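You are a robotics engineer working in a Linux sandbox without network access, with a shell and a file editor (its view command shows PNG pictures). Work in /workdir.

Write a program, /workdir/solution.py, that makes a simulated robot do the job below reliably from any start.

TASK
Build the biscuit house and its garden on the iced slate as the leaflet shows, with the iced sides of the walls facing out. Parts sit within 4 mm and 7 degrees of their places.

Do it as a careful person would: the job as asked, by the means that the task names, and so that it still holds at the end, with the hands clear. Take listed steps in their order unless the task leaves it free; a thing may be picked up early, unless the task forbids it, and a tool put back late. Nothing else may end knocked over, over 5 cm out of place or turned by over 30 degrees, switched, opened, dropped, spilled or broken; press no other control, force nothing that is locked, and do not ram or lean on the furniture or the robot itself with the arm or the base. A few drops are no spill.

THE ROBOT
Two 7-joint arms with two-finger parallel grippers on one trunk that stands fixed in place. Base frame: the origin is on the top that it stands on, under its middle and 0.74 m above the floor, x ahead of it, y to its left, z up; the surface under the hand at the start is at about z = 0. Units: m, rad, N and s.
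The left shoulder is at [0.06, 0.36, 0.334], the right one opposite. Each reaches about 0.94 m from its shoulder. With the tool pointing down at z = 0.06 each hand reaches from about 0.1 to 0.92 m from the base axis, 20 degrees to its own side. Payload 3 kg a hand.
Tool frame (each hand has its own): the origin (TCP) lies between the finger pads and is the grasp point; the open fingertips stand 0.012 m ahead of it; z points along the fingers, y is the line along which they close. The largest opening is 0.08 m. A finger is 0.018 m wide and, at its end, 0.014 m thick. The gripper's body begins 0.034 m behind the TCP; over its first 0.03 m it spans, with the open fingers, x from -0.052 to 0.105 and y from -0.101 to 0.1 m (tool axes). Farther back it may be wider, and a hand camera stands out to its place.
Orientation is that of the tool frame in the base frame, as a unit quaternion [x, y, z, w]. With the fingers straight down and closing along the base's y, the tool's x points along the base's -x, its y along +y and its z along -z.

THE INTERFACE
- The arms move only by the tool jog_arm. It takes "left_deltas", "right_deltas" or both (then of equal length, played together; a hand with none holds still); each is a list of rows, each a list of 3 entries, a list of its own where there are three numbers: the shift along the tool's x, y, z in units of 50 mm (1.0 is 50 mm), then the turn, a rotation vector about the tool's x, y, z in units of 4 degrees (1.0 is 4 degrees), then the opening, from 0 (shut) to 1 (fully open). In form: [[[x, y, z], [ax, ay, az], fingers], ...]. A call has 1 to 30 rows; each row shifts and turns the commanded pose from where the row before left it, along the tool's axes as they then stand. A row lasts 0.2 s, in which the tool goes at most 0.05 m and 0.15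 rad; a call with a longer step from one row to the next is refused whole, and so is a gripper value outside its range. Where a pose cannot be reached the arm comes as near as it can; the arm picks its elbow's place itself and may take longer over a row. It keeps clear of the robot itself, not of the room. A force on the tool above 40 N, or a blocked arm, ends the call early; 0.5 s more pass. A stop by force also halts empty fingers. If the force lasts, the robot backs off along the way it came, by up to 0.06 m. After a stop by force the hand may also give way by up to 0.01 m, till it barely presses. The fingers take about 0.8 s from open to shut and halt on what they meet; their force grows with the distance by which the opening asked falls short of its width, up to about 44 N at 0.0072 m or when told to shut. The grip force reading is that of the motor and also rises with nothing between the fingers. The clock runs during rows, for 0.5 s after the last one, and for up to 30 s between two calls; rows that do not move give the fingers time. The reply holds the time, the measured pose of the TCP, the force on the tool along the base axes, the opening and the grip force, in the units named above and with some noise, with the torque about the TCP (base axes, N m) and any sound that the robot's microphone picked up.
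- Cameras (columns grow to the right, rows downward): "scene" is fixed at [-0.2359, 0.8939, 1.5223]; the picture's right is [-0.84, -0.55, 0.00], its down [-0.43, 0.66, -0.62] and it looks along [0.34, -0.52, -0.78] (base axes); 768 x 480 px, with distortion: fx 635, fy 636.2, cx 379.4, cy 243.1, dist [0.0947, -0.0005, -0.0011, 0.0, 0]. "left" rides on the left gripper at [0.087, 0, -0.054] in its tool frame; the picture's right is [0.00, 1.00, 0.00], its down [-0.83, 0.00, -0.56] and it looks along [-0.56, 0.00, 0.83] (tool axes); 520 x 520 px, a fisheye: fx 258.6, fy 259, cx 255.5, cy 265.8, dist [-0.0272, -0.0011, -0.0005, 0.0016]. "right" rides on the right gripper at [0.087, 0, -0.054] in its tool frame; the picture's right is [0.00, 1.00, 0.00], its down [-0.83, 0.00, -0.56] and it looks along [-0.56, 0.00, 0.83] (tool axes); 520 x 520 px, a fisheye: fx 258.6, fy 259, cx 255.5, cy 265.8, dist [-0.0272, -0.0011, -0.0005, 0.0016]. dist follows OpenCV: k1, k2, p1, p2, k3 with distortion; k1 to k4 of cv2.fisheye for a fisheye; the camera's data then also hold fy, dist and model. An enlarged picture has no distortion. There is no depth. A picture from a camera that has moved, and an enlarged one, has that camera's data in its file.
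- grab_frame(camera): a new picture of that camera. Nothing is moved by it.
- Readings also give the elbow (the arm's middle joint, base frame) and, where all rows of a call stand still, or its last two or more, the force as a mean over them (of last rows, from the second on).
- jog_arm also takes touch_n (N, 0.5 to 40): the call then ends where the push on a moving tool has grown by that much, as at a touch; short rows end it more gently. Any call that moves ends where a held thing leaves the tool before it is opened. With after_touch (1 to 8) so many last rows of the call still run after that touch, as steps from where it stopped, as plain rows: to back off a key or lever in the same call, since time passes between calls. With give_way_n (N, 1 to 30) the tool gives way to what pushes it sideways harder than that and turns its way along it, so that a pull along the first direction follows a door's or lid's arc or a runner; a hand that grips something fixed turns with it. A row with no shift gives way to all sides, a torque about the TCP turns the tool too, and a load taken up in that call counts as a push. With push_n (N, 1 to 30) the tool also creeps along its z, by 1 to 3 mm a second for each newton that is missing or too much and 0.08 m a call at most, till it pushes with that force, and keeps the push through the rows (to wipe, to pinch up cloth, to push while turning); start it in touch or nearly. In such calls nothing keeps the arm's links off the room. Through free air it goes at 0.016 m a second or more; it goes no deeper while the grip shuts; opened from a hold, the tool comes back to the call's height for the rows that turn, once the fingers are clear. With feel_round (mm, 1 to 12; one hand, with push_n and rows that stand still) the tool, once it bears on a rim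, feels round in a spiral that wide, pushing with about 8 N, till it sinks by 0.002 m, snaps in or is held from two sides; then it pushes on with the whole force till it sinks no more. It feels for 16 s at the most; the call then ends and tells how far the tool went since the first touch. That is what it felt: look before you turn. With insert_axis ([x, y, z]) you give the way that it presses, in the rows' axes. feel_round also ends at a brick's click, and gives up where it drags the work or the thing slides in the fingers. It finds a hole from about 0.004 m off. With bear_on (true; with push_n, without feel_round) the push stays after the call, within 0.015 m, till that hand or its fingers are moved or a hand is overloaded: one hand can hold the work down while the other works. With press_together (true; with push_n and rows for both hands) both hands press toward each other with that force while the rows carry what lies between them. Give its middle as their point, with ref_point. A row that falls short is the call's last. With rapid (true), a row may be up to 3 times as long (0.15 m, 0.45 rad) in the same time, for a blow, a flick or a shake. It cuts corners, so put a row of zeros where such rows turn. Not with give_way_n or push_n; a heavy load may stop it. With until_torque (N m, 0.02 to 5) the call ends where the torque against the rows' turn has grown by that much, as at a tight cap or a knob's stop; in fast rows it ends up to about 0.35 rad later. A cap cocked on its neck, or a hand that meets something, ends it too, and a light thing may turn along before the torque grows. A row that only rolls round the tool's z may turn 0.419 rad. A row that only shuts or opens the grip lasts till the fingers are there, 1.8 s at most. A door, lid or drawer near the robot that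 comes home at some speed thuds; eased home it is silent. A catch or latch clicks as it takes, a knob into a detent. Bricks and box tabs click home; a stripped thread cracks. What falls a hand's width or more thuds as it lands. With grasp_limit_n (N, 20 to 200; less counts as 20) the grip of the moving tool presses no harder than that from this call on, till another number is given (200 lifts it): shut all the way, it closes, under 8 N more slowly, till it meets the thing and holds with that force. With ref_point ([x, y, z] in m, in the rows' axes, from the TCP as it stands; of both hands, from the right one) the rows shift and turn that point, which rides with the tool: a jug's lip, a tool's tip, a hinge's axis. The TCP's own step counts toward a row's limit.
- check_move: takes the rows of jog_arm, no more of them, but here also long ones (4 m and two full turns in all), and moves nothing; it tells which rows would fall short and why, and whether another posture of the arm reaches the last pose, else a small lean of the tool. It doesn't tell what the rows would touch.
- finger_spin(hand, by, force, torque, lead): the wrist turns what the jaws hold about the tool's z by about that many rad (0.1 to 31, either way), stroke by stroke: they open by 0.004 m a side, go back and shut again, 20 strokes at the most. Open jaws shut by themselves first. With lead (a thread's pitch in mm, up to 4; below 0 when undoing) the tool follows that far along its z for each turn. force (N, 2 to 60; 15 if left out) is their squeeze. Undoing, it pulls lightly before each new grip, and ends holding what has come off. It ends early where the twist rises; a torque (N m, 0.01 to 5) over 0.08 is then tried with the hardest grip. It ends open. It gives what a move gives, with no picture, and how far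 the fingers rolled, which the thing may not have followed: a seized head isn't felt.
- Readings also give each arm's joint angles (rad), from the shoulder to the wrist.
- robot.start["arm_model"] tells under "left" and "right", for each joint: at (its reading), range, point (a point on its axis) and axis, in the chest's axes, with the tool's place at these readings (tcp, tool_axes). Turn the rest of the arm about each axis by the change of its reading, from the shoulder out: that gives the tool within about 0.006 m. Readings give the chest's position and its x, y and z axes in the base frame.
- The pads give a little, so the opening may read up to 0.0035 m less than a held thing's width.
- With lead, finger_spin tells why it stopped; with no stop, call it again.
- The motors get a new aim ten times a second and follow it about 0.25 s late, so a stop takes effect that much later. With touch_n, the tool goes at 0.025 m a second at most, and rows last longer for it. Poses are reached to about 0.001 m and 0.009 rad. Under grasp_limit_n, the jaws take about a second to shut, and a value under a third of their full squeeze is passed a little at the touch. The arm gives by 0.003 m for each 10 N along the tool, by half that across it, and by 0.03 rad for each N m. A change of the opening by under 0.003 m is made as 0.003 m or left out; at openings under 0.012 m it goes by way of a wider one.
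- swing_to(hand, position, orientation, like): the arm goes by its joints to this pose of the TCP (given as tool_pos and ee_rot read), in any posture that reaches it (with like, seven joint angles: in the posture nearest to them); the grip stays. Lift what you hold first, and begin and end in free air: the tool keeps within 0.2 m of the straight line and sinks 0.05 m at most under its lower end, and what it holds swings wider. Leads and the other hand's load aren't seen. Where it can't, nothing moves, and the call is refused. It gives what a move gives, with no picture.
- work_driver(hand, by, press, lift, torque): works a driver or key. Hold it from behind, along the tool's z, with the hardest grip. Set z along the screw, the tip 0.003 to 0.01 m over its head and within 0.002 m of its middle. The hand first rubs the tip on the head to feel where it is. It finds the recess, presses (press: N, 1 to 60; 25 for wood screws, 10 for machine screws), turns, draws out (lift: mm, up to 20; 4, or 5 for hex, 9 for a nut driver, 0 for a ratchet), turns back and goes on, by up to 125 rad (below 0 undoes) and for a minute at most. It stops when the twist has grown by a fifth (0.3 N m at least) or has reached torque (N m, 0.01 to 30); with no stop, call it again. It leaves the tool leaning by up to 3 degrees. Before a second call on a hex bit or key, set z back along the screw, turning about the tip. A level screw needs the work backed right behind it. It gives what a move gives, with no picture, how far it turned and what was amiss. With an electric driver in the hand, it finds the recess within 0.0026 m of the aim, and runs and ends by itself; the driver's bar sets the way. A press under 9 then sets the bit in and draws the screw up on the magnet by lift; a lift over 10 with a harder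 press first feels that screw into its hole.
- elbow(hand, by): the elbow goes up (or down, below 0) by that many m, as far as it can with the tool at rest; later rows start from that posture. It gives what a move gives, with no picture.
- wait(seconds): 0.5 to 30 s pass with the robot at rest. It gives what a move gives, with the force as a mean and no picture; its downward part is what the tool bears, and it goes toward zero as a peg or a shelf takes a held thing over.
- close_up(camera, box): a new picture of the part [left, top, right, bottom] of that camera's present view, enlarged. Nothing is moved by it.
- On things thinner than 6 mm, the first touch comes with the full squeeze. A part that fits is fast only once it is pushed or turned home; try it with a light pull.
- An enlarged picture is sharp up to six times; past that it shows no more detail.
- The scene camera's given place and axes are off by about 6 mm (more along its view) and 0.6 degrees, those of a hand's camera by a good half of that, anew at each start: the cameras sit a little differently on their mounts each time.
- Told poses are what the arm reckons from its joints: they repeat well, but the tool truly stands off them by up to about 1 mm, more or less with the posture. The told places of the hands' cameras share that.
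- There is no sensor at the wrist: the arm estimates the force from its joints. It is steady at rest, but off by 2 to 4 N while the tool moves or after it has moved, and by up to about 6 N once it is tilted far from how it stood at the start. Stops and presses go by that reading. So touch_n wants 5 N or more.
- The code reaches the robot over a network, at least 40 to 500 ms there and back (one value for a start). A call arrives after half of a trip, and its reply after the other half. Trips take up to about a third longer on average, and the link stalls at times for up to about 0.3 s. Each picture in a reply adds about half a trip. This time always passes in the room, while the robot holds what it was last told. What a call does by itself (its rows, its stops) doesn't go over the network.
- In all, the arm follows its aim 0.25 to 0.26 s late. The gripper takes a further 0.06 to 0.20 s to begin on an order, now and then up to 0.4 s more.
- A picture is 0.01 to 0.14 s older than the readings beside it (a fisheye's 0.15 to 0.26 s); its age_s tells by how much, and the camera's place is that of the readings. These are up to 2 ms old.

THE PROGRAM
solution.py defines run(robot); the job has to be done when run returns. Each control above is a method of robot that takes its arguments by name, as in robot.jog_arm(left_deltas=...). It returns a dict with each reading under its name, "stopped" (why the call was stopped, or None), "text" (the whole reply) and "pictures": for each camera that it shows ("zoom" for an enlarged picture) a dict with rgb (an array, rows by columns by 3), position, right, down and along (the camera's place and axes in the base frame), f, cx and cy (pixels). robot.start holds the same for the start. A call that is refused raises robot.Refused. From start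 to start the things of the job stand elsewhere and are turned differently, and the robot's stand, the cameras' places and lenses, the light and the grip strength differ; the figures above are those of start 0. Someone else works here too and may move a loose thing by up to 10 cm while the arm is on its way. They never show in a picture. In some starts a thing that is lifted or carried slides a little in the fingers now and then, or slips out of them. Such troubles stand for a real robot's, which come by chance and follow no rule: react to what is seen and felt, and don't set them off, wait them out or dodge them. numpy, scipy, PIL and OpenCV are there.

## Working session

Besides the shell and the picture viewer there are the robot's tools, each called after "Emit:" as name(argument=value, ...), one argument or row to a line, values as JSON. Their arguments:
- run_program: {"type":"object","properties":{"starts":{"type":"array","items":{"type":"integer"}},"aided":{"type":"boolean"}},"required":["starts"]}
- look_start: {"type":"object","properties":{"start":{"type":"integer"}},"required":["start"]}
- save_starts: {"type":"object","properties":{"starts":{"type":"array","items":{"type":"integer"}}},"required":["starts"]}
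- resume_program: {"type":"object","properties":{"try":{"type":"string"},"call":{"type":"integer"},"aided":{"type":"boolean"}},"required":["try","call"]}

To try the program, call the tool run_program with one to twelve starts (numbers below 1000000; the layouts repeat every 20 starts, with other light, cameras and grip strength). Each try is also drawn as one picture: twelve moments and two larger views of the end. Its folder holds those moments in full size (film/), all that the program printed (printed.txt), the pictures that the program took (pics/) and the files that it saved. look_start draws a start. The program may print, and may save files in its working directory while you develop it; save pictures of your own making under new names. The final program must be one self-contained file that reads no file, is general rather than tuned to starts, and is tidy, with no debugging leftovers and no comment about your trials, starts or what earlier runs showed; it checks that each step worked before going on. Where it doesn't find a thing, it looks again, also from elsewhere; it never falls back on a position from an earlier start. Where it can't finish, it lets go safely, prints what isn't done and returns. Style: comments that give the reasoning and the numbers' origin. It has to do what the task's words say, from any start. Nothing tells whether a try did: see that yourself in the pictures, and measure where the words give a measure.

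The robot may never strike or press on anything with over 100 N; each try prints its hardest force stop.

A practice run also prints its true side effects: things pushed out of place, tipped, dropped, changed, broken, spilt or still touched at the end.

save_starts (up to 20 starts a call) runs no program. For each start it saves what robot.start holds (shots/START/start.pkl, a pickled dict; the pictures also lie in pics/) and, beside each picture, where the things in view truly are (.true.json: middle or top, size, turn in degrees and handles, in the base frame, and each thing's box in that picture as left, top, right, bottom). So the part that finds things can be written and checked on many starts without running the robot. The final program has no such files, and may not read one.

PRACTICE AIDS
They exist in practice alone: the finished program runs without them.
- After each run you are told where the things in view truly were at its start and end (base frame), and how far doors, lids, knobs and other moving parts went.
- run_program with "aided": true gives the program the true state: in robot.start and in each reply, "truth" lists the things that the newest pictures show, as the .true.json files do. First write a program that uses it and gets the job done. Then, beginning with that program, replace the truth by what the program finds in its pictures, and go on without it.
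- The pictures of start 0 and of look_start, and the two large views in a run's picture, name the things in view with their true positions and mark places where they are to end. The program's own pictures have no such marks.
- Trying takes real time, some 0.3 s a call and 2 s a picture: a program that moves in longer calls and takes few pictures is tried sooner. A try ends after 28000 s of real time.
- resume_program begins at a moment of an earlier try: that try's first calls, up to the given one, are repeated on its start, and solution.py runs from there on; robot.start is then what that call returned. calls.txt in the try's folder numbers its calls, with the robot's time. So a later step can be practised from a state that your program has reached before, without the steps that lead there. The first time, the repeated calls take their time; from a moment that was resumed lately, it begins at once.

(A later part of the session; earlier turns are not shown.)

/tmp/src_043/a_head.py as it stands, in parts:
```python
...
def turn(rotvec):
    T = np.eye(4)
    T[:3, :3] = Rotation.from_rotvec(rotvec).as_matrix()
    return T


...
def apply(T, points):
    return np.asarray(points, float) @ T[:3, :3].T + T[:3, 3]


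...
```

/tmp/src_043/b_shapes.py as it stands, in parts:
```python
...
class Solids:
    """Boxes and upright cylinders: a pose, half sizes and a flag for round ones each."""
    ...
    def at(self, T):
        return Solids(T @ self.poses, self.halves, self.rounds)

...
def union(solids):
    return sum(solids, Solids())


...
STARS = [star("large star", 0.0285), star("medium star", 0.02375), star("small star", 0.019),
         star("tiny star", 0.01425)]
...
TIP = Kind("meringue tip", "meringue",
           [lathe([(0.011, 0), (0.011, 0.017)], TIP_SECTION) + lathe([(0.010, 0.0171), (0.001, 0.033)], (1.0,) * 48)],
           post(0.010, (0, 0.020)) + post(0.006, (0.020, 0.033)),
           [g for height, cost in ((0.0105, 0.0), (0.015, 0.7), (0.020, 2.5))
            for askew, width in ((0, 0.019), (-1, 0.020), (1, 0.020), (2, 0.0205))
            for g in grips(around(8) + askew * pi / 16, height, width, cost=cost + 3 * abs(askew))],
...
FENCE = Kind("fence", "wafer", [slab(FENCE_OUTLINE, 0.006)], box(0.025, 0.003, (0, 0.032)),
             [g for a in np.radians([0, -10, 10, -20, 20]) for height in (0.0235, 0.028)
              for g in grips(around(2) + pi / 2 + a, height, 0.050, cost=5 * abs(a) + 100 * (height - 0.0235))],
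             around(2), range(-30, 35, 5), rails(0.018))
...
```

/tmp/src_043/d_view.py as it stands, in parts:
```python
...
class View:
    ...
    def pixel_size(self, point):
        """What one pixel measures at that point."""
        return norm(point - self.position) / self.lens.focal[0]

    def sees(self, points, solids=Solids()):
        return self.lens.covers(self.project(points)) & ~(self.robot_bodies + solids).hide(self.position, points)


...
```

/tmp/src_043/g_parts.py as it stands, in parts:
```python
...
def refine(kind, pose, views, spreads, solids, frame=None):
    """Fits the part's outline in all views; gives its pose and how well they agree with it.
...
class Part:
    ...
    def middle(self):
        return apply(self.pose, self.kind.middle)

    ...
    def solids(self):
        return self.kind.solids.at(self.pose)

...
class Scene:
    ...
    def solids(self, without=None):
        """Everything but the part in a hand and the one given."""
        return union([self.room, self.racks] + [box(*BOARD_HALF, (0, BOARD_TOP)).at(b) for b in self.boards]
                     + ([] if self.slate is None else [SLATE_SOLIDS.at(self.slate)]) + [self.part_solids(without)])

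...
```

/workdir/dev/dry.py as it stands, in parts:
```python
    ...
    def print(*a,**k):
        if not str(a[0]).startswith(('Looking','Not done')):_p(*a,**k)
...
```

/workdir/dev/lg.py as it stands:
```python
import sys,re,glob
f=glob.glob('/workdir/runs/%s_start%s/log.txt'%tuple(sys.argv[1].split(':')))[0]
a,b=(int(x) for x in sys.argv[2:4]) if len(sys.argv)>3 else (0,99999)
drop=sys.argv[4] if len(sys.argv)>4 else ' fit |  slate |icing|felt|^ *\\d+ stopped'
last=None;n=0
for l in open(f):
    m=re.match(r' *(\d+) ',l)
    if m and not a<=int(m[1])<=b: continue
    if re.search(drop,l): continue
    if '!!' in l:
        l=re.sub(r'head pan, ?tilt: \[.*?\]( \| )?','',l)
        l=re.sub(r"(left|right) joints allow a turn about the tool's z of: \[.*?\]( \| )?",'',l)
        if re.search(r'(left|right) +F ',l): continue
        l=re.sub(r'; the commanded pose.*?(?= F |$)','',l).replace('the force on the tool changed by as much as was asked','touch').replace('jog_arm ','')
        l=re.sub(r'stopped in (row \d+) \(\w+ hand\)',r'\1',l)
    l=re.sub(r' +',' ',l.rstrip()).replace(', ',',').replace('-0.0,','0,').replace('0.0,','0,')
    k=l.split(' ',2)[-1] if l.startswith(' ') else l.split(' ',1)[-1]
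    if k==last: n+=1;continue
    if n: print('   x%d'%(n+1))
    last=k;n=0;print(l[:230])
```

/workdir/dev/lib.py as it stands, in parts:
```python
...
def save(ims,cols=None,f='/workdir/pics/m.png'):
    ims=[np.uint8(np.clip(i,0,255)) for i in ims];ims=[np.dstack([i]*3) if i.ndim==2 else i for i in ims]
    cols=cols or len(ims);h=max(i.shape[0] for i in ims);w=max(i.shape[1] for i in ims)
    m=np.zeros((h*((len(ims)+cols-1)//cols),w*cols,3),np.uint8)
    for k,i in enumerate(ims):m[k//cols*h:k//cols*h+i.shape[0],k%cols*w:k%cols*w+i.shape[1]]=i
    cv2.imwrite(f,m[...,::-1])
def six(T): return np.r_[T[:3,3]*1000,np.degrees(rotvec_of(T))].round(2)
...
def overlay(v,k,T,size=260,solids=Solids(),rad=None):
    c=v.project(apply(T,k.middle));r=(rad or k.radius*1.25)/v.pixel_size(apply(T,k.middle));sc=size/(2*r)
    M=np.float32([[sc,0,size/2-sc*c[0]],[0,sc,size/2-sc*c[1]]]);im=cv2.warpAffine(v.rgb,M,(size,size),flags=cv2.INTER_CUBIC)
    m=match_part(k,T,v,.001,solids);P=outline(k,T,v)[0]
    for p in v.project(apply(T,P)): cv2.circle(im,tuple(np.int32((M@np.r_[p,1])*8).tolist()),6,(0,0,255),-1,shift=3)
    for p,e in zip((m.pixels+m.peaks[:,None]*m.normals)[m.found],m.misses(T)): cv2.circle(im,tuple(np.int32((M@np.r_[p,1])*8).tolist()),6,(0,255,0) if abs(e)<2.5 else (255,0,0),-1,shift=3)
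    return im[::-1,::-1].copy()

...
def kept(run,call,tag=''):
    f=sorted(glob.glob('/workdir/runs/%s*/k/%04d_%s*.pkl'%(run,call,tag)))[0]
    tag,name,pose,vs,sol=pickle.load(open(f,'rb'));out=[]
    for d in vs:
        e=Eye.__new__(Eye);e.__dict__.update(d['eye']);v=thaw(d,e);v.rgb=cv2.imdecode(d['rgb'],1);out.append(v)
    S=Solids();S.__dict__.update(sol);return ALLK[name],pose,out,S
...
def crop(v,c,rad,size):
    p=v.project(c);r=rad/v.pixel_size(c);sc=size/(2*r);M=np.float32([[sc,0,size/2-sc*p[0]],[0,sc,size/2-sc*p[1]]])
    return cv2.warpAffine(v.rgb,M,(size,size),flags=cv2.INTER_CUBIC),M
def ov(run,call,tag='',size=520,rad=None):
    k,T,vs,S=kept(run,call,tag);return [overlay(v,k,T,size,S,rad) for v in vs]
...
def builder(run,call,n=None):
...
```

View /workdir/pics/m.png

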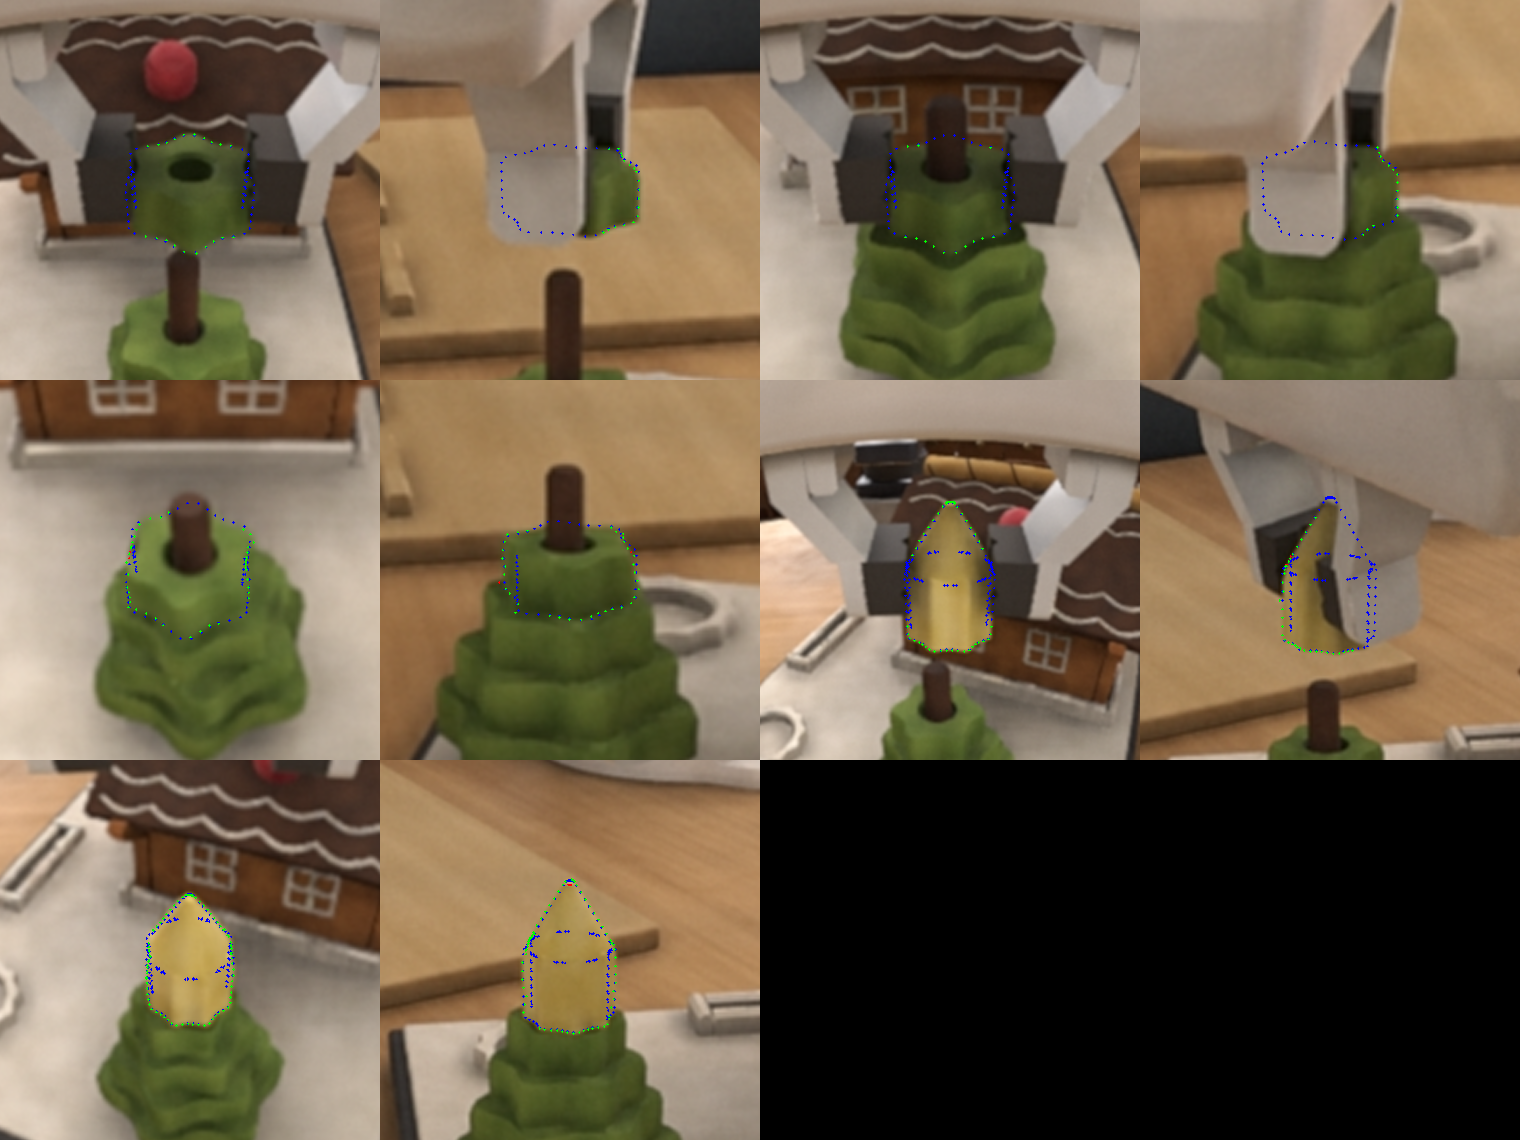

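```bash
cd /workdir; export OMP_NUM_THREADS=1; cat > /tmp/a.py <<'E'
import sys;sys.path.insert(0,'/workdir/dev')
from lib import *
R='043_start130'
ims=[]
for c,tag,n in((580,'remeasure',3),(604,'remeasure90',3),(661,'gauge',3),(668,'gauge',3),(673,'remeasure',4),(707,'gauge',4),(711,'gauge',4),(718,'gauge',4),(723,'remeasure',4),(810,'remeasure90',4)):
    k,T,vs,S=kept(R,c,tag)
    b,P=builder(R,{580:580,604:636,661:673,668:673,673:673,707:723,711:723,718:723,723:723,810:810}[c])
    sl=b.scene.slate
    poses=[sl@P[8+i].pose for i in range(4)]
    out=[]
    for i in range(n):
        others=union(STARS[j].solids.at(poses[j]) for j in range(n) if j!=i)+union(p.solids for p in b.scene.parts if p.kind not in STARS+[TIP])
        if k is TIP or (k is STARS[3] and n==3): others=others+k.solids.at(T)
        best=max((refine(STARS[i],poses[i]@turn(radians(a)*Z),vs,[.002,.002,.001,.02,.02,.15],others) for a in(-10,0,10)),key=lambda f:f[1])
        s=six(inv(poses[i])@best[0]);out.append('(%.1f %.1f %.1f° a%.2f)'%(s[0],s[1],s[5],best[1]))
    print(c,*out)
    for v in vs[:2]: ims.append(crop(v,apply(poses[1],0.02*Z),.042,300)[0][::-1,::-1])
save(ims,6)
E
python /tmp/a.py
```

```text
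580 (1.0 1.2 -2.9° a0.95) (0.6 0.3 -0.2° a0.64) (-0.1 0.6 2.8° a0.86)
604 (0.6 0.6 -2.4° a0.99) (0.6 -0.4 1.9° a0.68) (-0.4 -0.1 0.5° a0.81)
661 (0.9 0.6 -2.6° a0.97) (0.6 -0.7 2.1° a0.75) (-0.2 0.2 0.8° a0.81)
668 (0.8 0.2 -2.6° a0.99) (0.5 -1.3 1.8° a0.80) (-0.6 -0.3 2.5° a0.68)
673 (0.7 0.3 -2.8° a0.99) (0.5 0.1 1.7° a0.65) (0.7 -2.4 -12.9° a0.71) (0.3 -2.6 -4.3° a0.74)
707 (0.6 1.3 -2.5° a1.00) (0.7 1.5 -1.8° a0.66) (0.2 0.2 -9.6° a0.80) (0.8 -0.9 -9.8° a0.81)
711 (0.8 1.2 -2.5° a1.00) (0.7 0.9 0.3° a0.92) (0.7 0.0 -9.6° a0.88) (0.9 -1.4 -9.1° a1.00)
718 (0.8 1.0 -2.6° a1.00) (0.8 0.7 0.9° a0.94) (0.7 -0.6 -10.1° a1.00) (0.7 -1.3 -7.8° a0.84)
723 (0.9 1.2 -2.5° a1.00) (0.4 0.4 2.6° a0.78) (0.7 0.3 -13.0° a0.96) (0.7 -1.1 -5.2° a0.73)
810 (0.7 0.5 -2.4° a0.97) (0.6 0.6 0.9° a0.65) (0.6 -0.8 -9.0° a0.56) (0.7 -1.8 -9.1° a0.67)
```

View /workdir/pics/m.png

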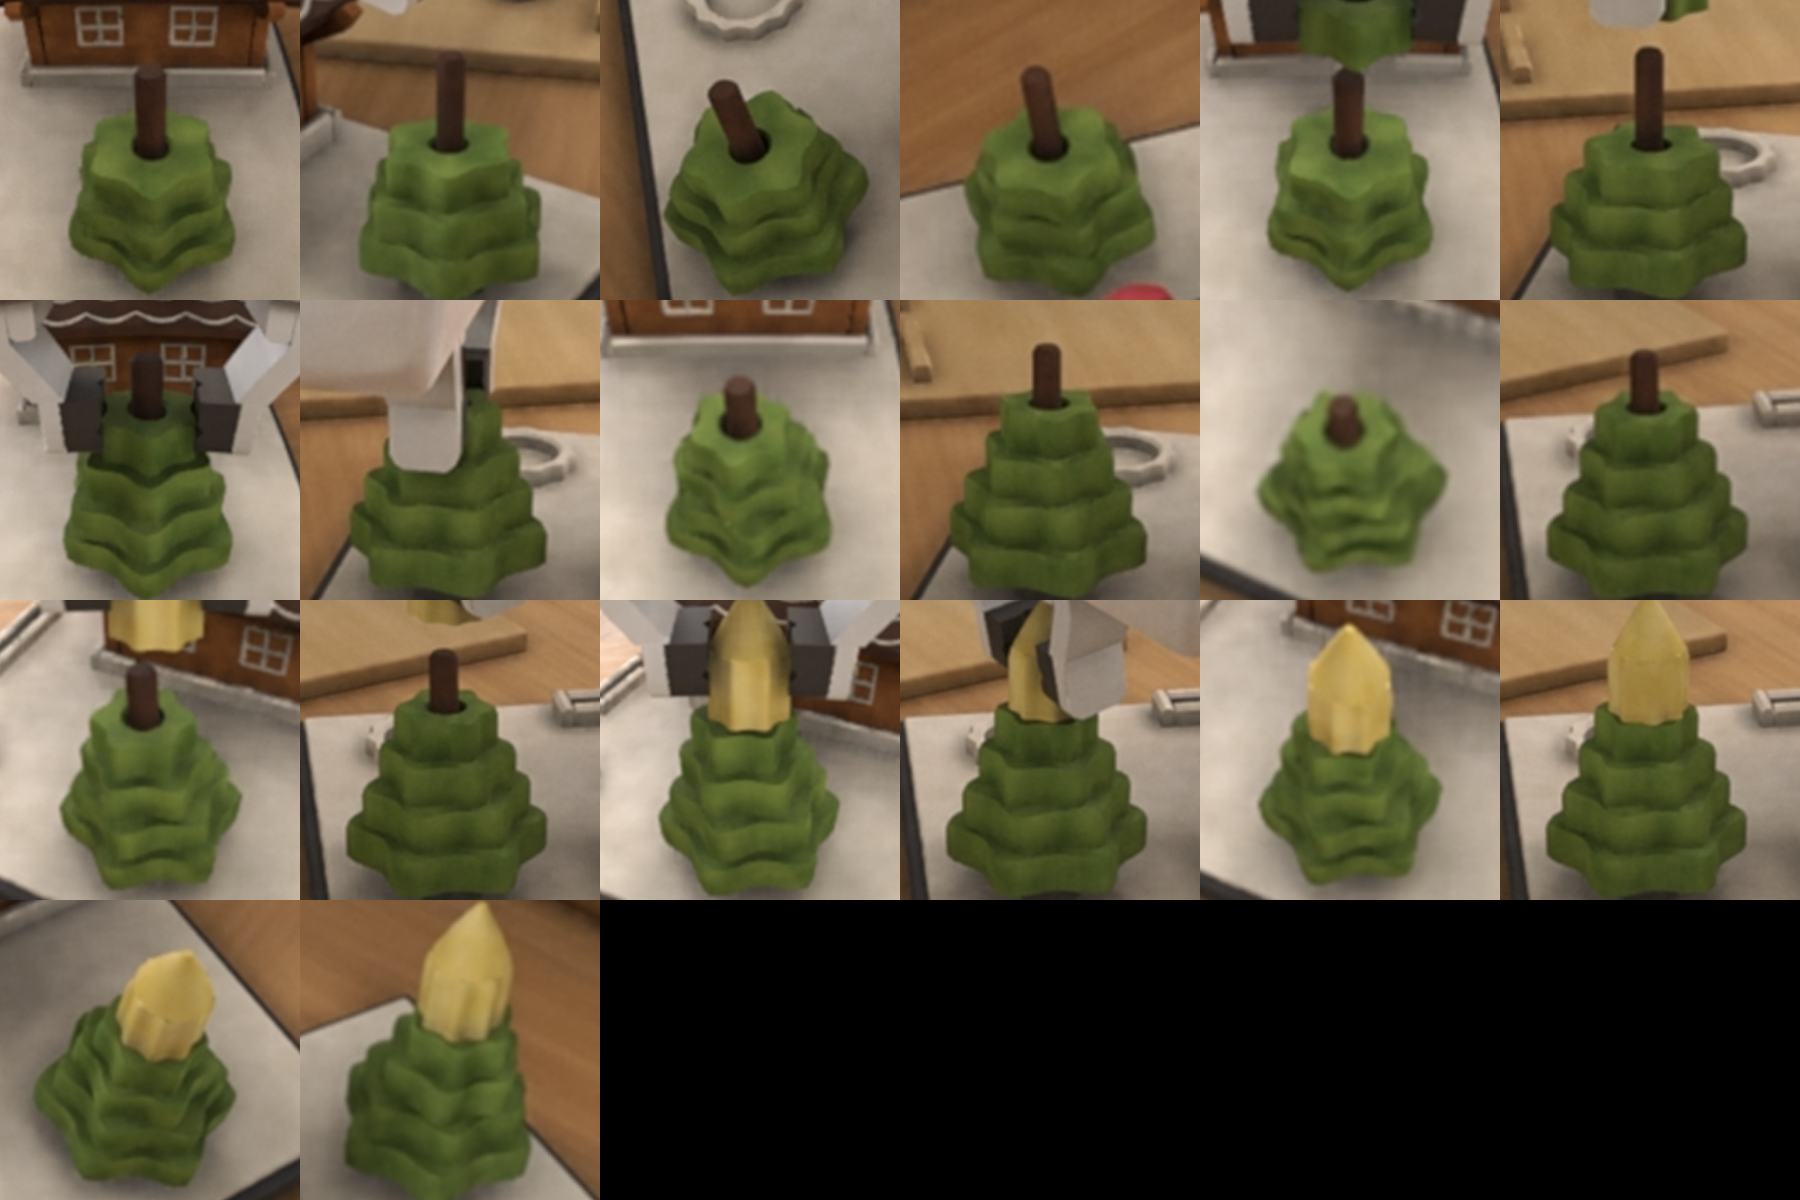

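```bash
cd /workdir; export OMP_NUM_THREADS=1; cat > /tmp/a.py <<'E'
import sys;sys.path.insert(0,'/workdir/dev')
from lib import *
R='043_start130'
ims=ov(R,785,'gauge',380,.05)+ov(R,789,'gauge',380,.05)+ov(R,793,'gauge',380,.05)+ov(R,862,'confirm',380,.06)
b,P=builder(R,859);f=[p for p in b.scene.parts if p.kind is FENCE and not p.place][0];print(six(f.pose))
k,T,vs,S=kept(R,859,'survey')
vs=sorted((v for v in vs if v.sees(f.middle[None])[0]),key=lambda v:v.pixel_size(f.middle))[:5]
ims+=[overlay(v,FENCE,f.pose,380,Solids(),.06) for v in vs]
save(ims,4)
E
python /tmp/a.py; python dev/lg.py 043:130 859 859 'xxx'
```

```text
[329.53 437.87  18.87   0.     0.    89.85]
 859 fit snowman 0.44 [0.352 0.278 0.0102] True
 859 fit fence 0.36 [0.3292 0.4377 0.0189] True
 859 == FILL fence clock 1627.3 real 2051
 859 PLAN fence left 0.99 [-0.0 -1.7 29.9 -110.4 110.4 29.6]
```

View /workdir/pics/m.png

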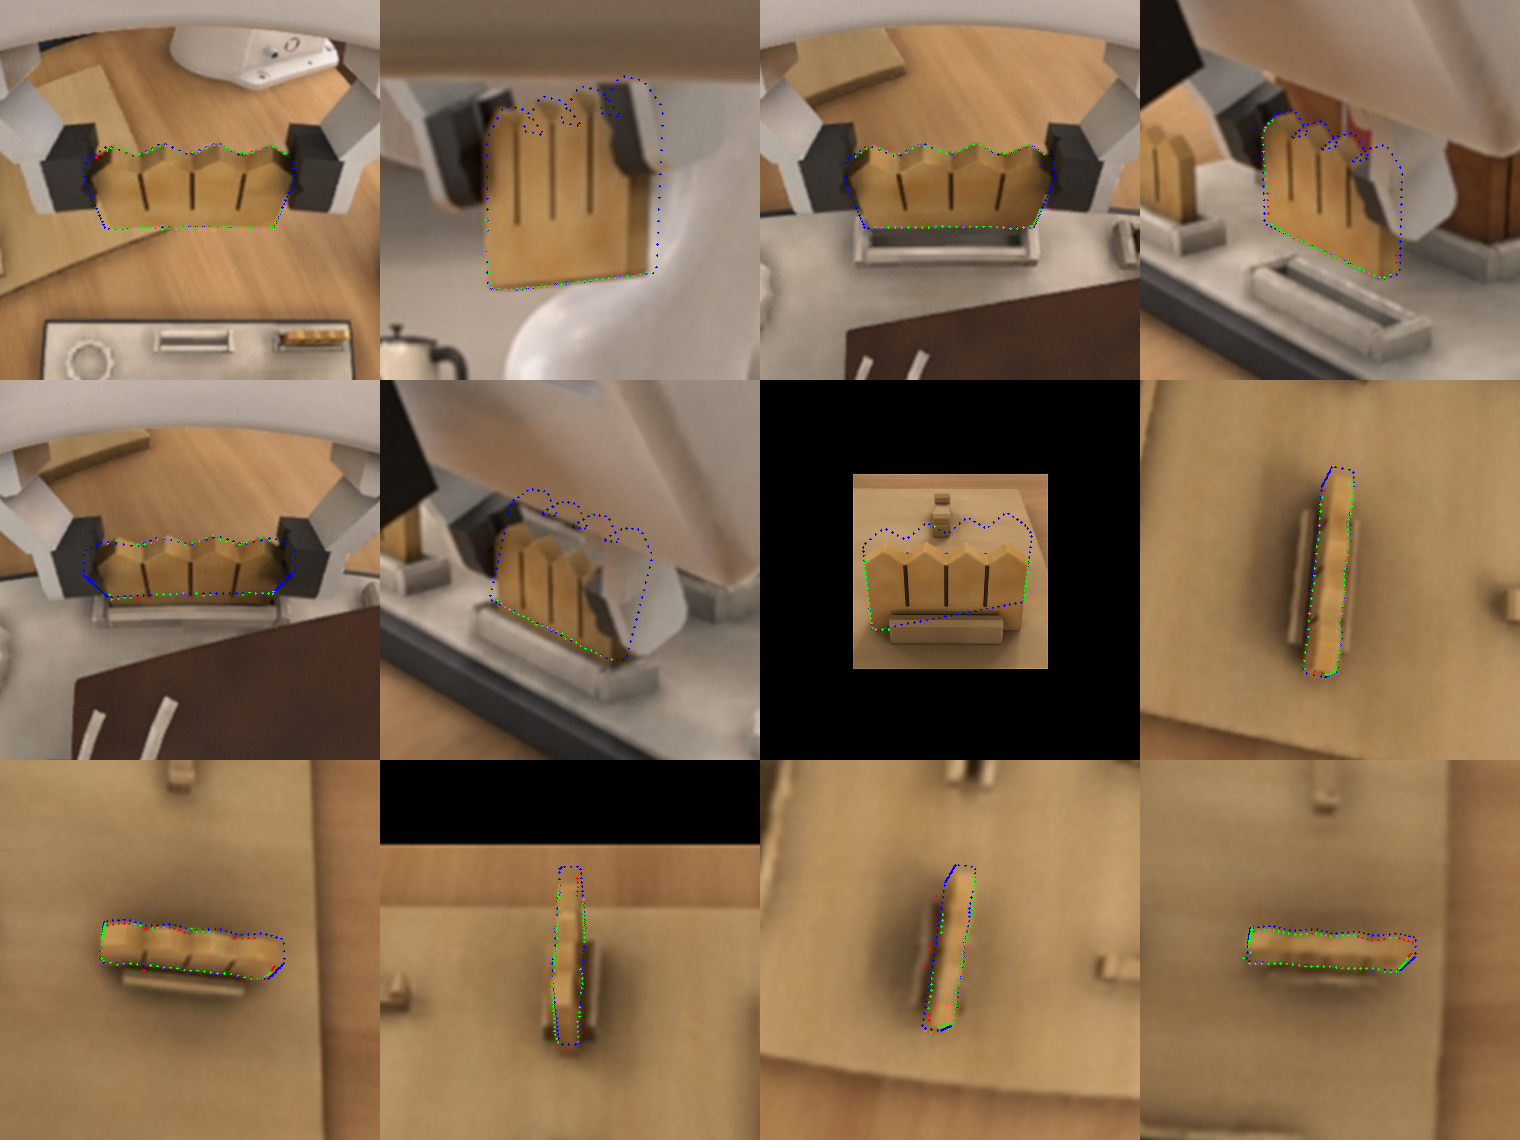

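```bash
cd /workdir; ls runs/043_start130; cat dev/t81.py; grep -n "TROUBLE\|SLIP\|SHOVE\|STAGE\|DRAW\|OFFER\|MEND" runs/043_start12[146]/log.txt runs/043_start137/log.txt | cut -c6-200
```

```text
calls.txt
film
film.png
k
log.txt
pics
printed.txt
solution.py
trace.txt
import glob,re,sys,numpy as np
from scipy.spatial.transform import Rotation as R
rows=[]
for f in sorted(g for r in sys.argv[1:] for g in glob.glob('runs/%s_start*/log.txt'%r)):
    cur=None
    for l in open(f):
        br=[np.array(x.split(),float) for x in re.findall(r'\[([-\d. ]+)\]',l)]
        if ' PLAN ' in l:
            cur=None
            if 'star' in l:
                M=R.from_rotvec(np.radians(br[0][3:])).as_matrix();cur=dict(run=f[5:17],k=l.split()[2],lean=np.degrees(np.arctan2(M[2,0],-M[2,2])))
        elif cur is not None:
            if ' stick ' in l and 'chocolate' not in l: cur['stick']=np.hypot(*br[0][:2])
            if '  grip' in l: w=l.split();cur['sq']=1000*(float(w[3])-float(w[2]))
            if ' seated' in l: cur['seat']=br[0]
            if ' remeasure' in l and 'seat' in cur: cur['end']=br[0];rows.append(cur);cur=None
for k in('large','medium','small','tiny'):
    print(k)
    for le in sorted({round(r['lean'],-1) for r in rows if r['k']==k}):
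        print('  lean',le,' '.join('%.1f(%.1f,%.1f)'%(r['end'][5]-r['seat'][5],r['stick'],np.hypot(*r['seat'][:2])) for r in rows if r['k']==k and round(r['lean'],-1)==le))
043_start121/log.txt:159: 305 DRAW left 1.69 -0.055 [-57.2 -0.0 18.5 169.1 -0.0 61.6]
043_start121/log.txt:227: 449 SHOVE medium star right 1.34 [0.058 0.016 0.   ] [239.5 -473.8 33.3 13.8 -138.4 -5.5] 0.08
043_start121/log.txt:381: 758 SLIP at swing_to left [419.0 240.1 200.4 -103.4 -63.5 -73.5] other [-19.8 -986.5 456.0 134.2 117.9 -3.0] clock 1239.8
043_start121/log.txt:382: 758 TROUBLE the snowman slipped out of the fingers
043_start121/log.txt:421: 837 TROUBLE no snowman was found
043_start121/log.txt:457: 914 TROUBLE no snowman was found
043_start121/log.txt:492: 991 TROUBLE no snowman was found
043_start124/log.txt:74: 102 SLIP at swing_to left [274.4 44.4 240.5 -33.3 -167.0 -3.6] other [340.4 -513.8 402.9 43.7 172.1 -0.7] clock 165.4
043_start124/log.txt:75: 102 TROUBLE the door gable slipped out of the fingers
043_start124/log.txt:128: 150 SHOVE door gable right 0.5 [-0.016 -0.058  0.   ] [284.8 65.4 43.5 -109.6 142.8 0.0] 0.0
043_start124/log.txt:177: 222 OFFER door gable left 0.99 [-68.8 -8.0 55.6 -49.0 -94.2 -94.2] [59.2 -0.0 50.3 -169.1 0.0 61.6]
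043_start124/log.txt:211: 293 MEND door gable [0.0072 0.0315] ('right', np.float64(0.13), '[-0.0 -0.0 81.5 -0.0 180.0 -0.0]')
043_start124/log.txt:236: 343 MEND door gable [0.0053 0.0352] ('right', np.float64(0.15), '[-0.0 0.0 81.5 0.0 180.0 -0.0]')
043_start124/log.txt:317: 497 SLIP at jog_arm right [421.3 -255.2 58.5 119.5 -119.1 15.5] other [340.4 513.6 403.2 -43.9 172.1 0.9] clock 818.1
043_start124/log.txt:318: 497 TROUBLE the roof slipped out of the fingers
043_start124/log.txt:390: 611 TROUBLE the roof did not stay in its place
043_start124/log.txt:448: 711 TROUBLE the roof did not stay in its place
043_start124/log.txt:504: 830 TROUBLE the roof did not stay in its place
043_start126/log.txt:158: 341 DRAW left 11.85 -0.032 [-57.7 -1.9 17.9 -154.8 6.3 -72.2]
043_start126/log.txt:177: 424 TROUBLE the wafer roll slipped out of the fingers
043_start126/log.txt:212: 472 STAGE snowman left 1.58 [ 0.45 -0.42  0.  ] [1.2 1.2 41.4 58.0 -140.0 15.5]
043_start126/log.txt:218: 492 TROUBLE no grasp suits the wafer roll
043_start126/log.txt:241: 541 TROUBLE no grasp suits the wafer roll
043_start126/log.txt:264: 586 TROUBLE no grasp suits the wafer roll
043_start137/log.txt:66: 148 SLIP at jog_arm left [411.0 174.6 79.2 126.9 127.3 0.4] other [191.2 -116.6 246.8 61.8 -169.1 -0.2] clock 262.3
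043_start137/log.txt:67: 148 TROUBLE the wall slipped out of the fingers
043_start137/log.txt:100: 207 SLIP at jog_arm right [410.3 169.9 239.9 -126.3 128.1 -0.4] other [375.1 405.2 289.0 115.7 137.9 -0.2] clock 371.4
043_start137/log.txt:101: 207 TROUBLE the wall slipped out of the fingers
043_start137/log.txt:144: 289 SHOVE wall right 1.76 [-0.052  0.03   0.   ] [328.9 80.0 49.6 79.4 -141.3 -1.6] 0.08
043_start137/log.txt:171: 347 SHOVE wall right 3.14 [-0.052  0.03   0.   ] [355.9 52.1 47.2 134.2 -63.2 26.7] 0.08
043_start137/log.txt:197: 405 SHOVE wall left 3.23 [-0.052  0.03   0.   ] [351.3 93.7 41.1 -140.7 -83.4 -11.5] 0.08
043_start137/log.txt:224: 459 TROUBLE no grasp suits the wall
043_start137/log.txt:247: 505 TROUBLE no grasp suits the wall
043_start137/log.txt:270: 551 TROUBLE no grasp suits the wall
```

```bash
cd /workdir; python dev/lg.py 043:121 738 758; grep "^75[0-8] " runs/043_start121/trace.txt | cut -c1-200; echo; python dev/lg.py 043:124 88 102;  grep "^\(9[5-9]\|10[0-2]\) " runs/043_start124/trace.txt | cut -c1-200; python dev/lg.py 043:124 222 293 ' fit |  slate |icing|felt|^ *\d+ stopped|fallen' | cut -c1-170
```

```text
 738 held [(158,0.89),(34,0.94),(28,0.79)] [1.0,2.1,-0.2,0,0,-0.1,0.2,0,0.2,0.1,0.5,0.1,0,0.0]
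 738 seated fence [-0.9 -0.6 0.4 0.8 0.4 0.1]
 743 loose 0.77 0.83 [-2.1 -0.6 -1.9 -0.5 1.0 -0.8]
 743 remeasure fence 0.77 [-1.1 -0.0 -0.9 -0.2 -0.8 -0.1]
 743 JUDGE fence [-1.1 -0.0 -0.9 -0.2 -0.8 -0.1] [0.0016 0.0136] True
 743 == FILL snowman clock 1208.6 real 1605
 743 PLAN snowman left 4.44 [1.5 -2.6 40.5 -62.8 -108.8 -34.8]
 747 confirm snowman 0.47 1.0 [0.9 -0.1 0.4 -0.0 0.0 -0.1]
 750 pinch 0 0.0187 20.9
 750 grip 0.0187 0.02 [-0.1 0.0 -0.4 -0.1 -0.3 -0.2]
 758 SLIP at swing_to left [419.0 240.1 200.4 -103.4 -63.5 -73.5] other [-19.8 -986.5 456.0 134.2 117.9 -3.0] clock 1239.8
 758 TROUBLE the snowman slipped out of the fingers
750 1223.3 1620 jog_arm left [162.6 251.3 40.6 -59.5 -110.5 -33.1] [ 0.702  0.337  0.166  2.773 -0.166  1.054  0.063] None 0.0187 [-4.1, 0.8, 1.6] []
751 1225.2 1622 jog_arm left [162.0 251.4 60.8 -59.4 -110.4 -33.2] [ 0.695  0.255  0.182  2.796 -0.141  1.11   0.044] None 0.0187 [-3.0, 1.5, 0.6] []
752 1227.0 1624 jog_arm left [161.8 251.8 239.8 -59.5 -110.5 -33.3] [ 0.707 -0.389  0.218  2.8   -0.028  1.726 -0.112] None 0.0187 [-3.8, 1.3, 0.2] []
753 1229.2 1626 jog_arm right [350.2 -205.7 238.8 -142.1 81.8 32.8] [ 0.293 -0.478  0.002  2.815  0.538  0.99  -2.143] None 0.0801 [-0.1, 2.1, 1.7] []
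754 1231.5 1629 swing_to right [410.2 -489.0 300.4 -64.2 156.6 30.0] [-0.445 -0.393 -0.054  2.553  0.335  1.185 -1.429] [-0.433  -0.3981 -0.0636  2.5566  0.3294  1.1823 -1.4259] 0.0801 [-2.1, 3.4, 0.6
755 1233.3 1631 swing_to right [414.4 -750.5 380.4 10.4 172.1 14.2] [-0.841 -0.072 -0.058  2.025  0.208  1.236 -0.852] [-0.9028 -0.0712  0.0008  2.026   0.2152  1.236  -0.8572] 0.0801 [-0.9, 1.7, -0.4
756 1236.2 1634 swing_to right [-19.6 -986.5 456.3 134.2 117.9 -3.0] [-1.644  0.199 -0.059  1.503  0.009  1.398 -0.003] [-1.7  0.2  0.   1.5  0.   1.4  0. ] 0.0801 [-2.0, 2.3, 1.5] []
757 1239.8 1639 swing_to left [424.2 289.2 206.8 -94.3 -74.0 -69.1] [ 0.377  0.079  0.3    2.562 -1.068  1.503 -0.433] [ 0.2644  0.0812  0.4145  2.5635 -1.073   1.5115 -0.4309] 0.0187 [-3.6, 0.7, -1.0

 90 remeasure round window gable 0.95 [-0.2 0.5 -0.8 0.4 0.0 0.1]
 90 JUDGE round window gable [-0.2 0.5 -0.8 0.4 0.0 0.1] [0.0008 0.0075] True
 90 == FILL door gable clock 146.7 real 297
 90 PLAN door gable left 0.69 [0.6 -0.0 82.9 -0.0 -170.0 -0.0]
 94 confirm door gable 0.72 0.91 [0.6 3.3 0.1 0.9 -0.0 0.3]
 97 pinch 0 0.0061 21.5
 97 grip 0.0061 0.006 [0.3 0.3 0.0 -0.2 0.1 -0.3]
 102 SLIP at swing_to left [274.4 44.4 240.5 -33.3 -167.0 -3.6] other [340.4 -513.8 402.9 43.7 172.1 -0.7] clock 165.4
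 102 TROUBLE the door gable slipped out of the fingers
95 154.5 306 jog_arm left [392.5 400.0 117.4 -123.6 -120.5 -10.6] [ 0.159 -0.133 -0.312  2.909 -0.59   0.391 -1.197] None 0.0161 [1.8, -0.7, -1.1] []
96 156.4 307 jog_arm left [393.1 400.3 92.8 -123.3 -121.0 -11.1] [ 0.138 -0.021 -0.311  2.894 -0.67   0.29  -1.115] None 0.0161 [0.6, -1.0, -1.0] []
97 158.4 310 jog_arm left [392.9 400.3 92.9 -123.3 -121.0 -11.1] [ 0.138 -0.023 -0.309  2.896 -0.667  0.291 -1.119] None 0.0061 [-0.3, -0.6, -1.2] []
98 160.2 313 jog_arm left [392.5 399.6 112.7 -123.3 -121.0 -10.9] [ 0.15  -0.112 -0.307  2.909 -0.609  0.365 -1.171] None 0.0061 [0.3, -1.8, -1.9] []
99 161.7 315 jog_arm left [392.0 399.7 240.2 -123.3 -121.0 -10.9] [ 0.206 -0.56  -0.283  2.855 -0.431  0.864 -1.337] None 0.0061 [1.8, -1.2, -1.8] []
100 163.6 318 swing_to right [489.7 -326.6 315.7 -5.6 148.1 -33.7] [-0.075 -0.501  0.241  2.744 -0.745  0.553  0.667] [-0.073  -0.5005  0.241   2.7425 -0.746   0.559   0.6665] 0.08 [-0.8, -0.6, 0.4] [
101 165.4 321 swing_to right [340.3 -513.8 402.9 43.7 172.0 -0.7] [-0.494 -0.801 -0.007  2.602 -0.002  1.299 -0.002] [-0.5 -0.8  0.   2.6  0.   1.3  0. ] 0.08 [-1.2, -0.9, 0.5] []
 222 pinch 0.0026 0.0047 15.8
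 222 grip 0.0047 0.0053 [-0.8 0.6 0.3 -0.4 -0.4 -0.1]
 222 OFFER door gable left 0.99 [-68.8 -8.0 55.6 -49.0 -94.2 -94.2] [59.2 -0.0 50.3 -169.1 0.0 61.6]
 230 TAKE 0.48 [-67.9 -7.7 55.3 -49.4 -94.2 -94.5] [59.2 -0.0 50.3 -169.1 0.0 61.6]
 232 offered 0.95 [-0.7 -2.3 -2.7 -0.0 -0.4 0.6]
 235 offered 0.9 [1.1 -2.9 -1.9 -0.1 0.1 1.1]
 237 pinch 0 0.0061 22.5
 237 took 0.0061 [-0.1 0.1 -1.2 -0.4 -0.2 -0.3]
 248 watcher True [106.2 185.7 215.5 0.0 0.0 0.0]
 251 held [(343,0.86),(76,0.75),(149,0.64)] [-2.5,2.2,2.4,0.2,-0.1,-0.2,-2.4,-0.1,5.5,0,-2.6,-0.1,0,-0.0]
 255 held [(381,0.73),(77,0.74),(174,0.59)] [-2.7,1.6,3.1,0.2,-0.1,-0.3,0,0.1,-0.4,0,0.1,0,0,-0.0]
 255 held [(382,0.73),(75,0.93),(179,0.49)] [-2.6,1.6,3.1,0.2,-0.1,-0.3,-3.4,0.1,2.3,-0.1,2.0,0,0,-0.0]
 260 held [(368,0.63),(67,0.75),(114,0.54)] [-2.7,1.8,3.4,0.1,-0.1,-0.4,-0.2,-0.1,-0.7,0,0.4,0,0,-0.0]
 260 held [(371,0.62),(61,0.92),(113,0.62)] [-2.6,1.7,3.4,0.2,-0.1,-0.3,-2.5,-0.4,3.2,0,1.1,-0.2,0,0.0]
 260 seated door gable [-3.1 0.4 -2.6 0.4 -1.3 0.2]
 264 held [(383,0.71),(68,0.96),(178,0.42)] [-2.4,2.0,3.1,0.2,-0.1,-0.2,-0.3,0,-0.2,0,0.4,0,0,0.0]
 264 held [(384,0.71),(68,1.0),(178,0.44)] [-2.4,2.0,3.1,0.2,-0.1,-0.2,-0.7,-0.1,-0.5,-0.1,0.7,0,0,-0.0]
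 271 held [(372,0.64),(61,0.75),(118,0.62)] [-2.6,1.7,3.4,0.2,-0.1,-0.3,0.2,-0.1,0.3,0,-0.4,0,0,0.0]
 271 held [(372,0.64),(59,0.78),(118,0.62)] [-2.6,1.7,3.4,0.2,0,-0.3,0.4,-0.1,0.7,-0.1,-0.7,0.1,0,0.0]
 271 seated door gable [-1.3 1.4 -0.1 -0.1 0.5 -0.3]
 276 loose 0.67 0.74 [-4.6 0.6 -2.9 -0.1 -2.0 0.7]
 276 remeasure door gable 0.67 [-0.1 0.5 0.3 -0.1 -1.6 0.4]
 276 JUDGE door gable [-0.1 0.5 0.3 -0.1 -1.6 0.4] [0.0015 0.0293] True
 293 remeasure round window gable 0.92 [-0.2 0.1 -0.8 0.3 -0.1 -0.1]
 293 JUDGE round window gable [-0.2 0.1 -0.8 0.3 -0.1 -0.1] [0.0009 0.0053] True
 293 loose 0.58 0.76 [-4.9 0.9 -3.5 0.3 -1.8 0.2]
 293 remeasure door gable 0.76 [-4.9 0.9 -3.5 0.3 -1.8 0.2]
 293 JUDGE door gable [-4.9 0.9 -3.5 0.3 -1.8 0.2] [0.0072 0.0315] False
 293 == FILL door gable clock 513.0 real 824
 293 MEND door gable [0.0072 0.0315] ('right',np.float64(0.13),'[-0.0 -0.0 81.5 -0.0 180.0 -0.0]')
```

```bash
cd /workdir; python dev/lg.py 043:126 341 492 ' fit |  slate |icing|felt|^ *\d+ stopped|fallen|JUDGE|remeasure|loose' | cut -c1-170; echo;  python dev/lg.py 043:137 130 459 ' fit |  slate |icing|felt|^ *\d+ stopped|fallen|JUDGE|remeasure|loose' | cut -c1-170
```

```text
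 341 == FILL wafer roll clock 559.3 real 777
 341 DRAW left 11.85 -0.032 [-57.7 -1.9 17.9 -154.8 6.3 -72.2]
 357 exact 2 [-0.1 0.1 -0.1 -0.1]
 359 confirm wafer roll 0.81 0.98 [-0.6 -1.2 0.1 0.1 0.1 0.0]
 363 pinch 0.0155 0.0155 0.2
 365 pinch 0.0145 0.0145 0.0
 367 pinch 0.0135 0.0135 0.6
 367 grip 0.0135 0.014 [-0.3 0.0 -0.8 0.1 -0.1 0.2]
 371 == FILL wafer roll clock 612.8 real 825
 371 PLAN wafer roll left 8.38 [-27.1 -1.9 17.9 -154.8 6.3 -72.2]
 407 exact 8 [0.2 0.1 0.2 0.3]
 409 confirm wafer roll 0.79 0.99 [-1.1 -0.9 -0.1 -0.5 1.1 0.2]
 413 pinch 0.0155 0.0158 0.1
 415 pinch 0.0145 0.0149 0.0
 417 pinch 0.0135 0.0139 0.6
 417 grip 0.0139 0.014 [-0.1 0.2 -0.2 -0.0 0.1 0.2]
 421 watcher True [33.1 -192.7 109.4 0.0 0.0 0.0]
 424 held [(298,0.99),(106,0.0),(132,0.01)] [0.3,-0.6,1.2,0,-0.1,0,1.4,0,-0.6,0,1.4,0,0,-0.0]
 424 held [(293,0.99),(101,0.0),(132,0.0)] [0.3,-0.6,1.3,0,-0.1,0,0,0,0,0,0,0,0,0.0]
 424 TROUBLE the wafer roll slipped out of the fingers
 472 == FILL wafer roll clock 775.2 real 992
 472 STAGE snowman left 1.58 [ 0.45 -0.42 0. ] [1.2 1.2 41.4 58.0 -140.0 15.5]
 475 confirm snowman 0.58 1.0 [2.0 0.7 0.2 0.1 -0.1 -0.4]
 478 pinch 0 0.0191 17.1
 478 grip 0.0191 0.02 [0.3 -0.2 -0.2 0.2 0.0 0.1]
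 480 SET DOWN snowman
 492 == FILL wafer roll clock 847.1 real 1086
 492 TROUBLE no grasp suits the wafer roll

 141 == FILL wall clock 249.4 real 389
 141 PLAN wall left 0.16 [-0.0 -0.0 49.5 0.0 180.0 0.0]
 144 confirm wall 0.54 0.68 [-1.4 0.1 0.3 -0.6 -0.5 -0.2]
 147 pinch 0 0.0062 25.2
 147 grip 0.0062 0.006 [0.1 -0.1 -0.2 -0.3 0.0 -0.3]
 148 SLIP at jog_arm left [411.0 174.6 79.2 126.9 127.3 0.4] other [191.2 -116.6 246.8 61.8 -169.1 -0.2] clock 262.3
 148 TROUBLE the wall slipped out of the fingers
 197 == FILL wall clock 340.1 real 495
 197 PLAN wall right 0.32 [0.0 -0.0 49.5 -180.0 0.0 0.0]
 201 confirm wall 0.88 1.0 [-0.1 0.4 -0.0 1.1 0.0 -0.4]
 205 pinch 0 0.0065 15.9
 205 grip 0.0065 0.006 [0.2 0.2 0.0 0.2 0.1 -0.2]
 207 SLIP at jog_arm right [410.3 169.9 239.9 -126.3 128.1 -0.4] other [375.1 405.2 289.0 115.7 137.9 -0.2] clock 371.4
 207 TROUBLE the wall slipped out of the fingers
 256 == FILL wall clock 449.3 real 604
 256 PLAN wall right 0.84 [14.4 0.0 50.9 179.3 -0.0 15.7]
 261 confirm wall 0.57 0.69 [-0.3 -0.4 0.1 -0.6 0.0 0.7]
 265 pinch 0 0.0062 25.1
 265 grip 0.0062 0.006 [-0.2 -0.1 0.1 0.1 0.1 -0.3]
 269 watcher True [190.2 160.3 175.4 0.0 0.0 0.0]
 272 held [(464,0.99),(126,0.9),(92,0.96)] [-0.5,0.7,-0.1,-0.1,0,0,0.5,-0.2,0.2,0,0.1,0,0,-0.0]
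 277 held [(269,0.87),(64,0.97),(63,0.94)] [0.2,0.2,0,0,0,0,-0.6,0,-0.3,0,0.1,0,0,-0.0]
 284 held [(243,0.88),(67,0.99),(14,0.71)] [-0.2,0.1,0.5,0,0.1,0,0.1,0.2,0,0,0.4,0,0,-0.0]
 284 held [(243,0.88),(67,0.99),(14,0.79)] [-0.1,0.1,0.5,0,0.1,0,0.6,0.2,0.2,0,0.1,-0.1,0,-0.0]
 284 seated wall [-0.0 -0.2 -0.6 -0.5 -0.6 -0.0]
 289 == FILL wall clock 517.0 real 681
 289 SHOVE wall right 1.76 [-0.052 0.03 0. ] [328.9 80.0 49.6 79.4 -141.3 -1.6] 0.08
 294 confirm wall 0.9 1.0 [-0.2 -0.4 -0.4 -0.2 0.4 -0.5]
 347 == FILL wall clock 622.3 real 812
 347 SHOVE wall right 3.14 [-0.052 0.03 0. ] [355.9 52.1 47.2 134.2 -63.2 26.7] 0.08
 351 confirm wall 0.81 0.97 [-0.5 0.2 1.1 1.1 -0.2 0.3]
 353 !! right row 4: touch F [-0.3,-1.5,0.7] gap 0.0801
 405 == FILL wall clock 736.4 real 933
 405 SHOVE wall left 3.23 [-0.052 0.03 0. ] [351.3 93.7 41.1 -140.7 -83.4 -11.5] 0.08
 408 confirm wall 0.88 0.99 [-0.8 0.2 0.1 -0.0 0.1 0.3]
 459 == FILL wall clock 833.8 real 1051
 459 TROUBLE no grasp suits the wall
```

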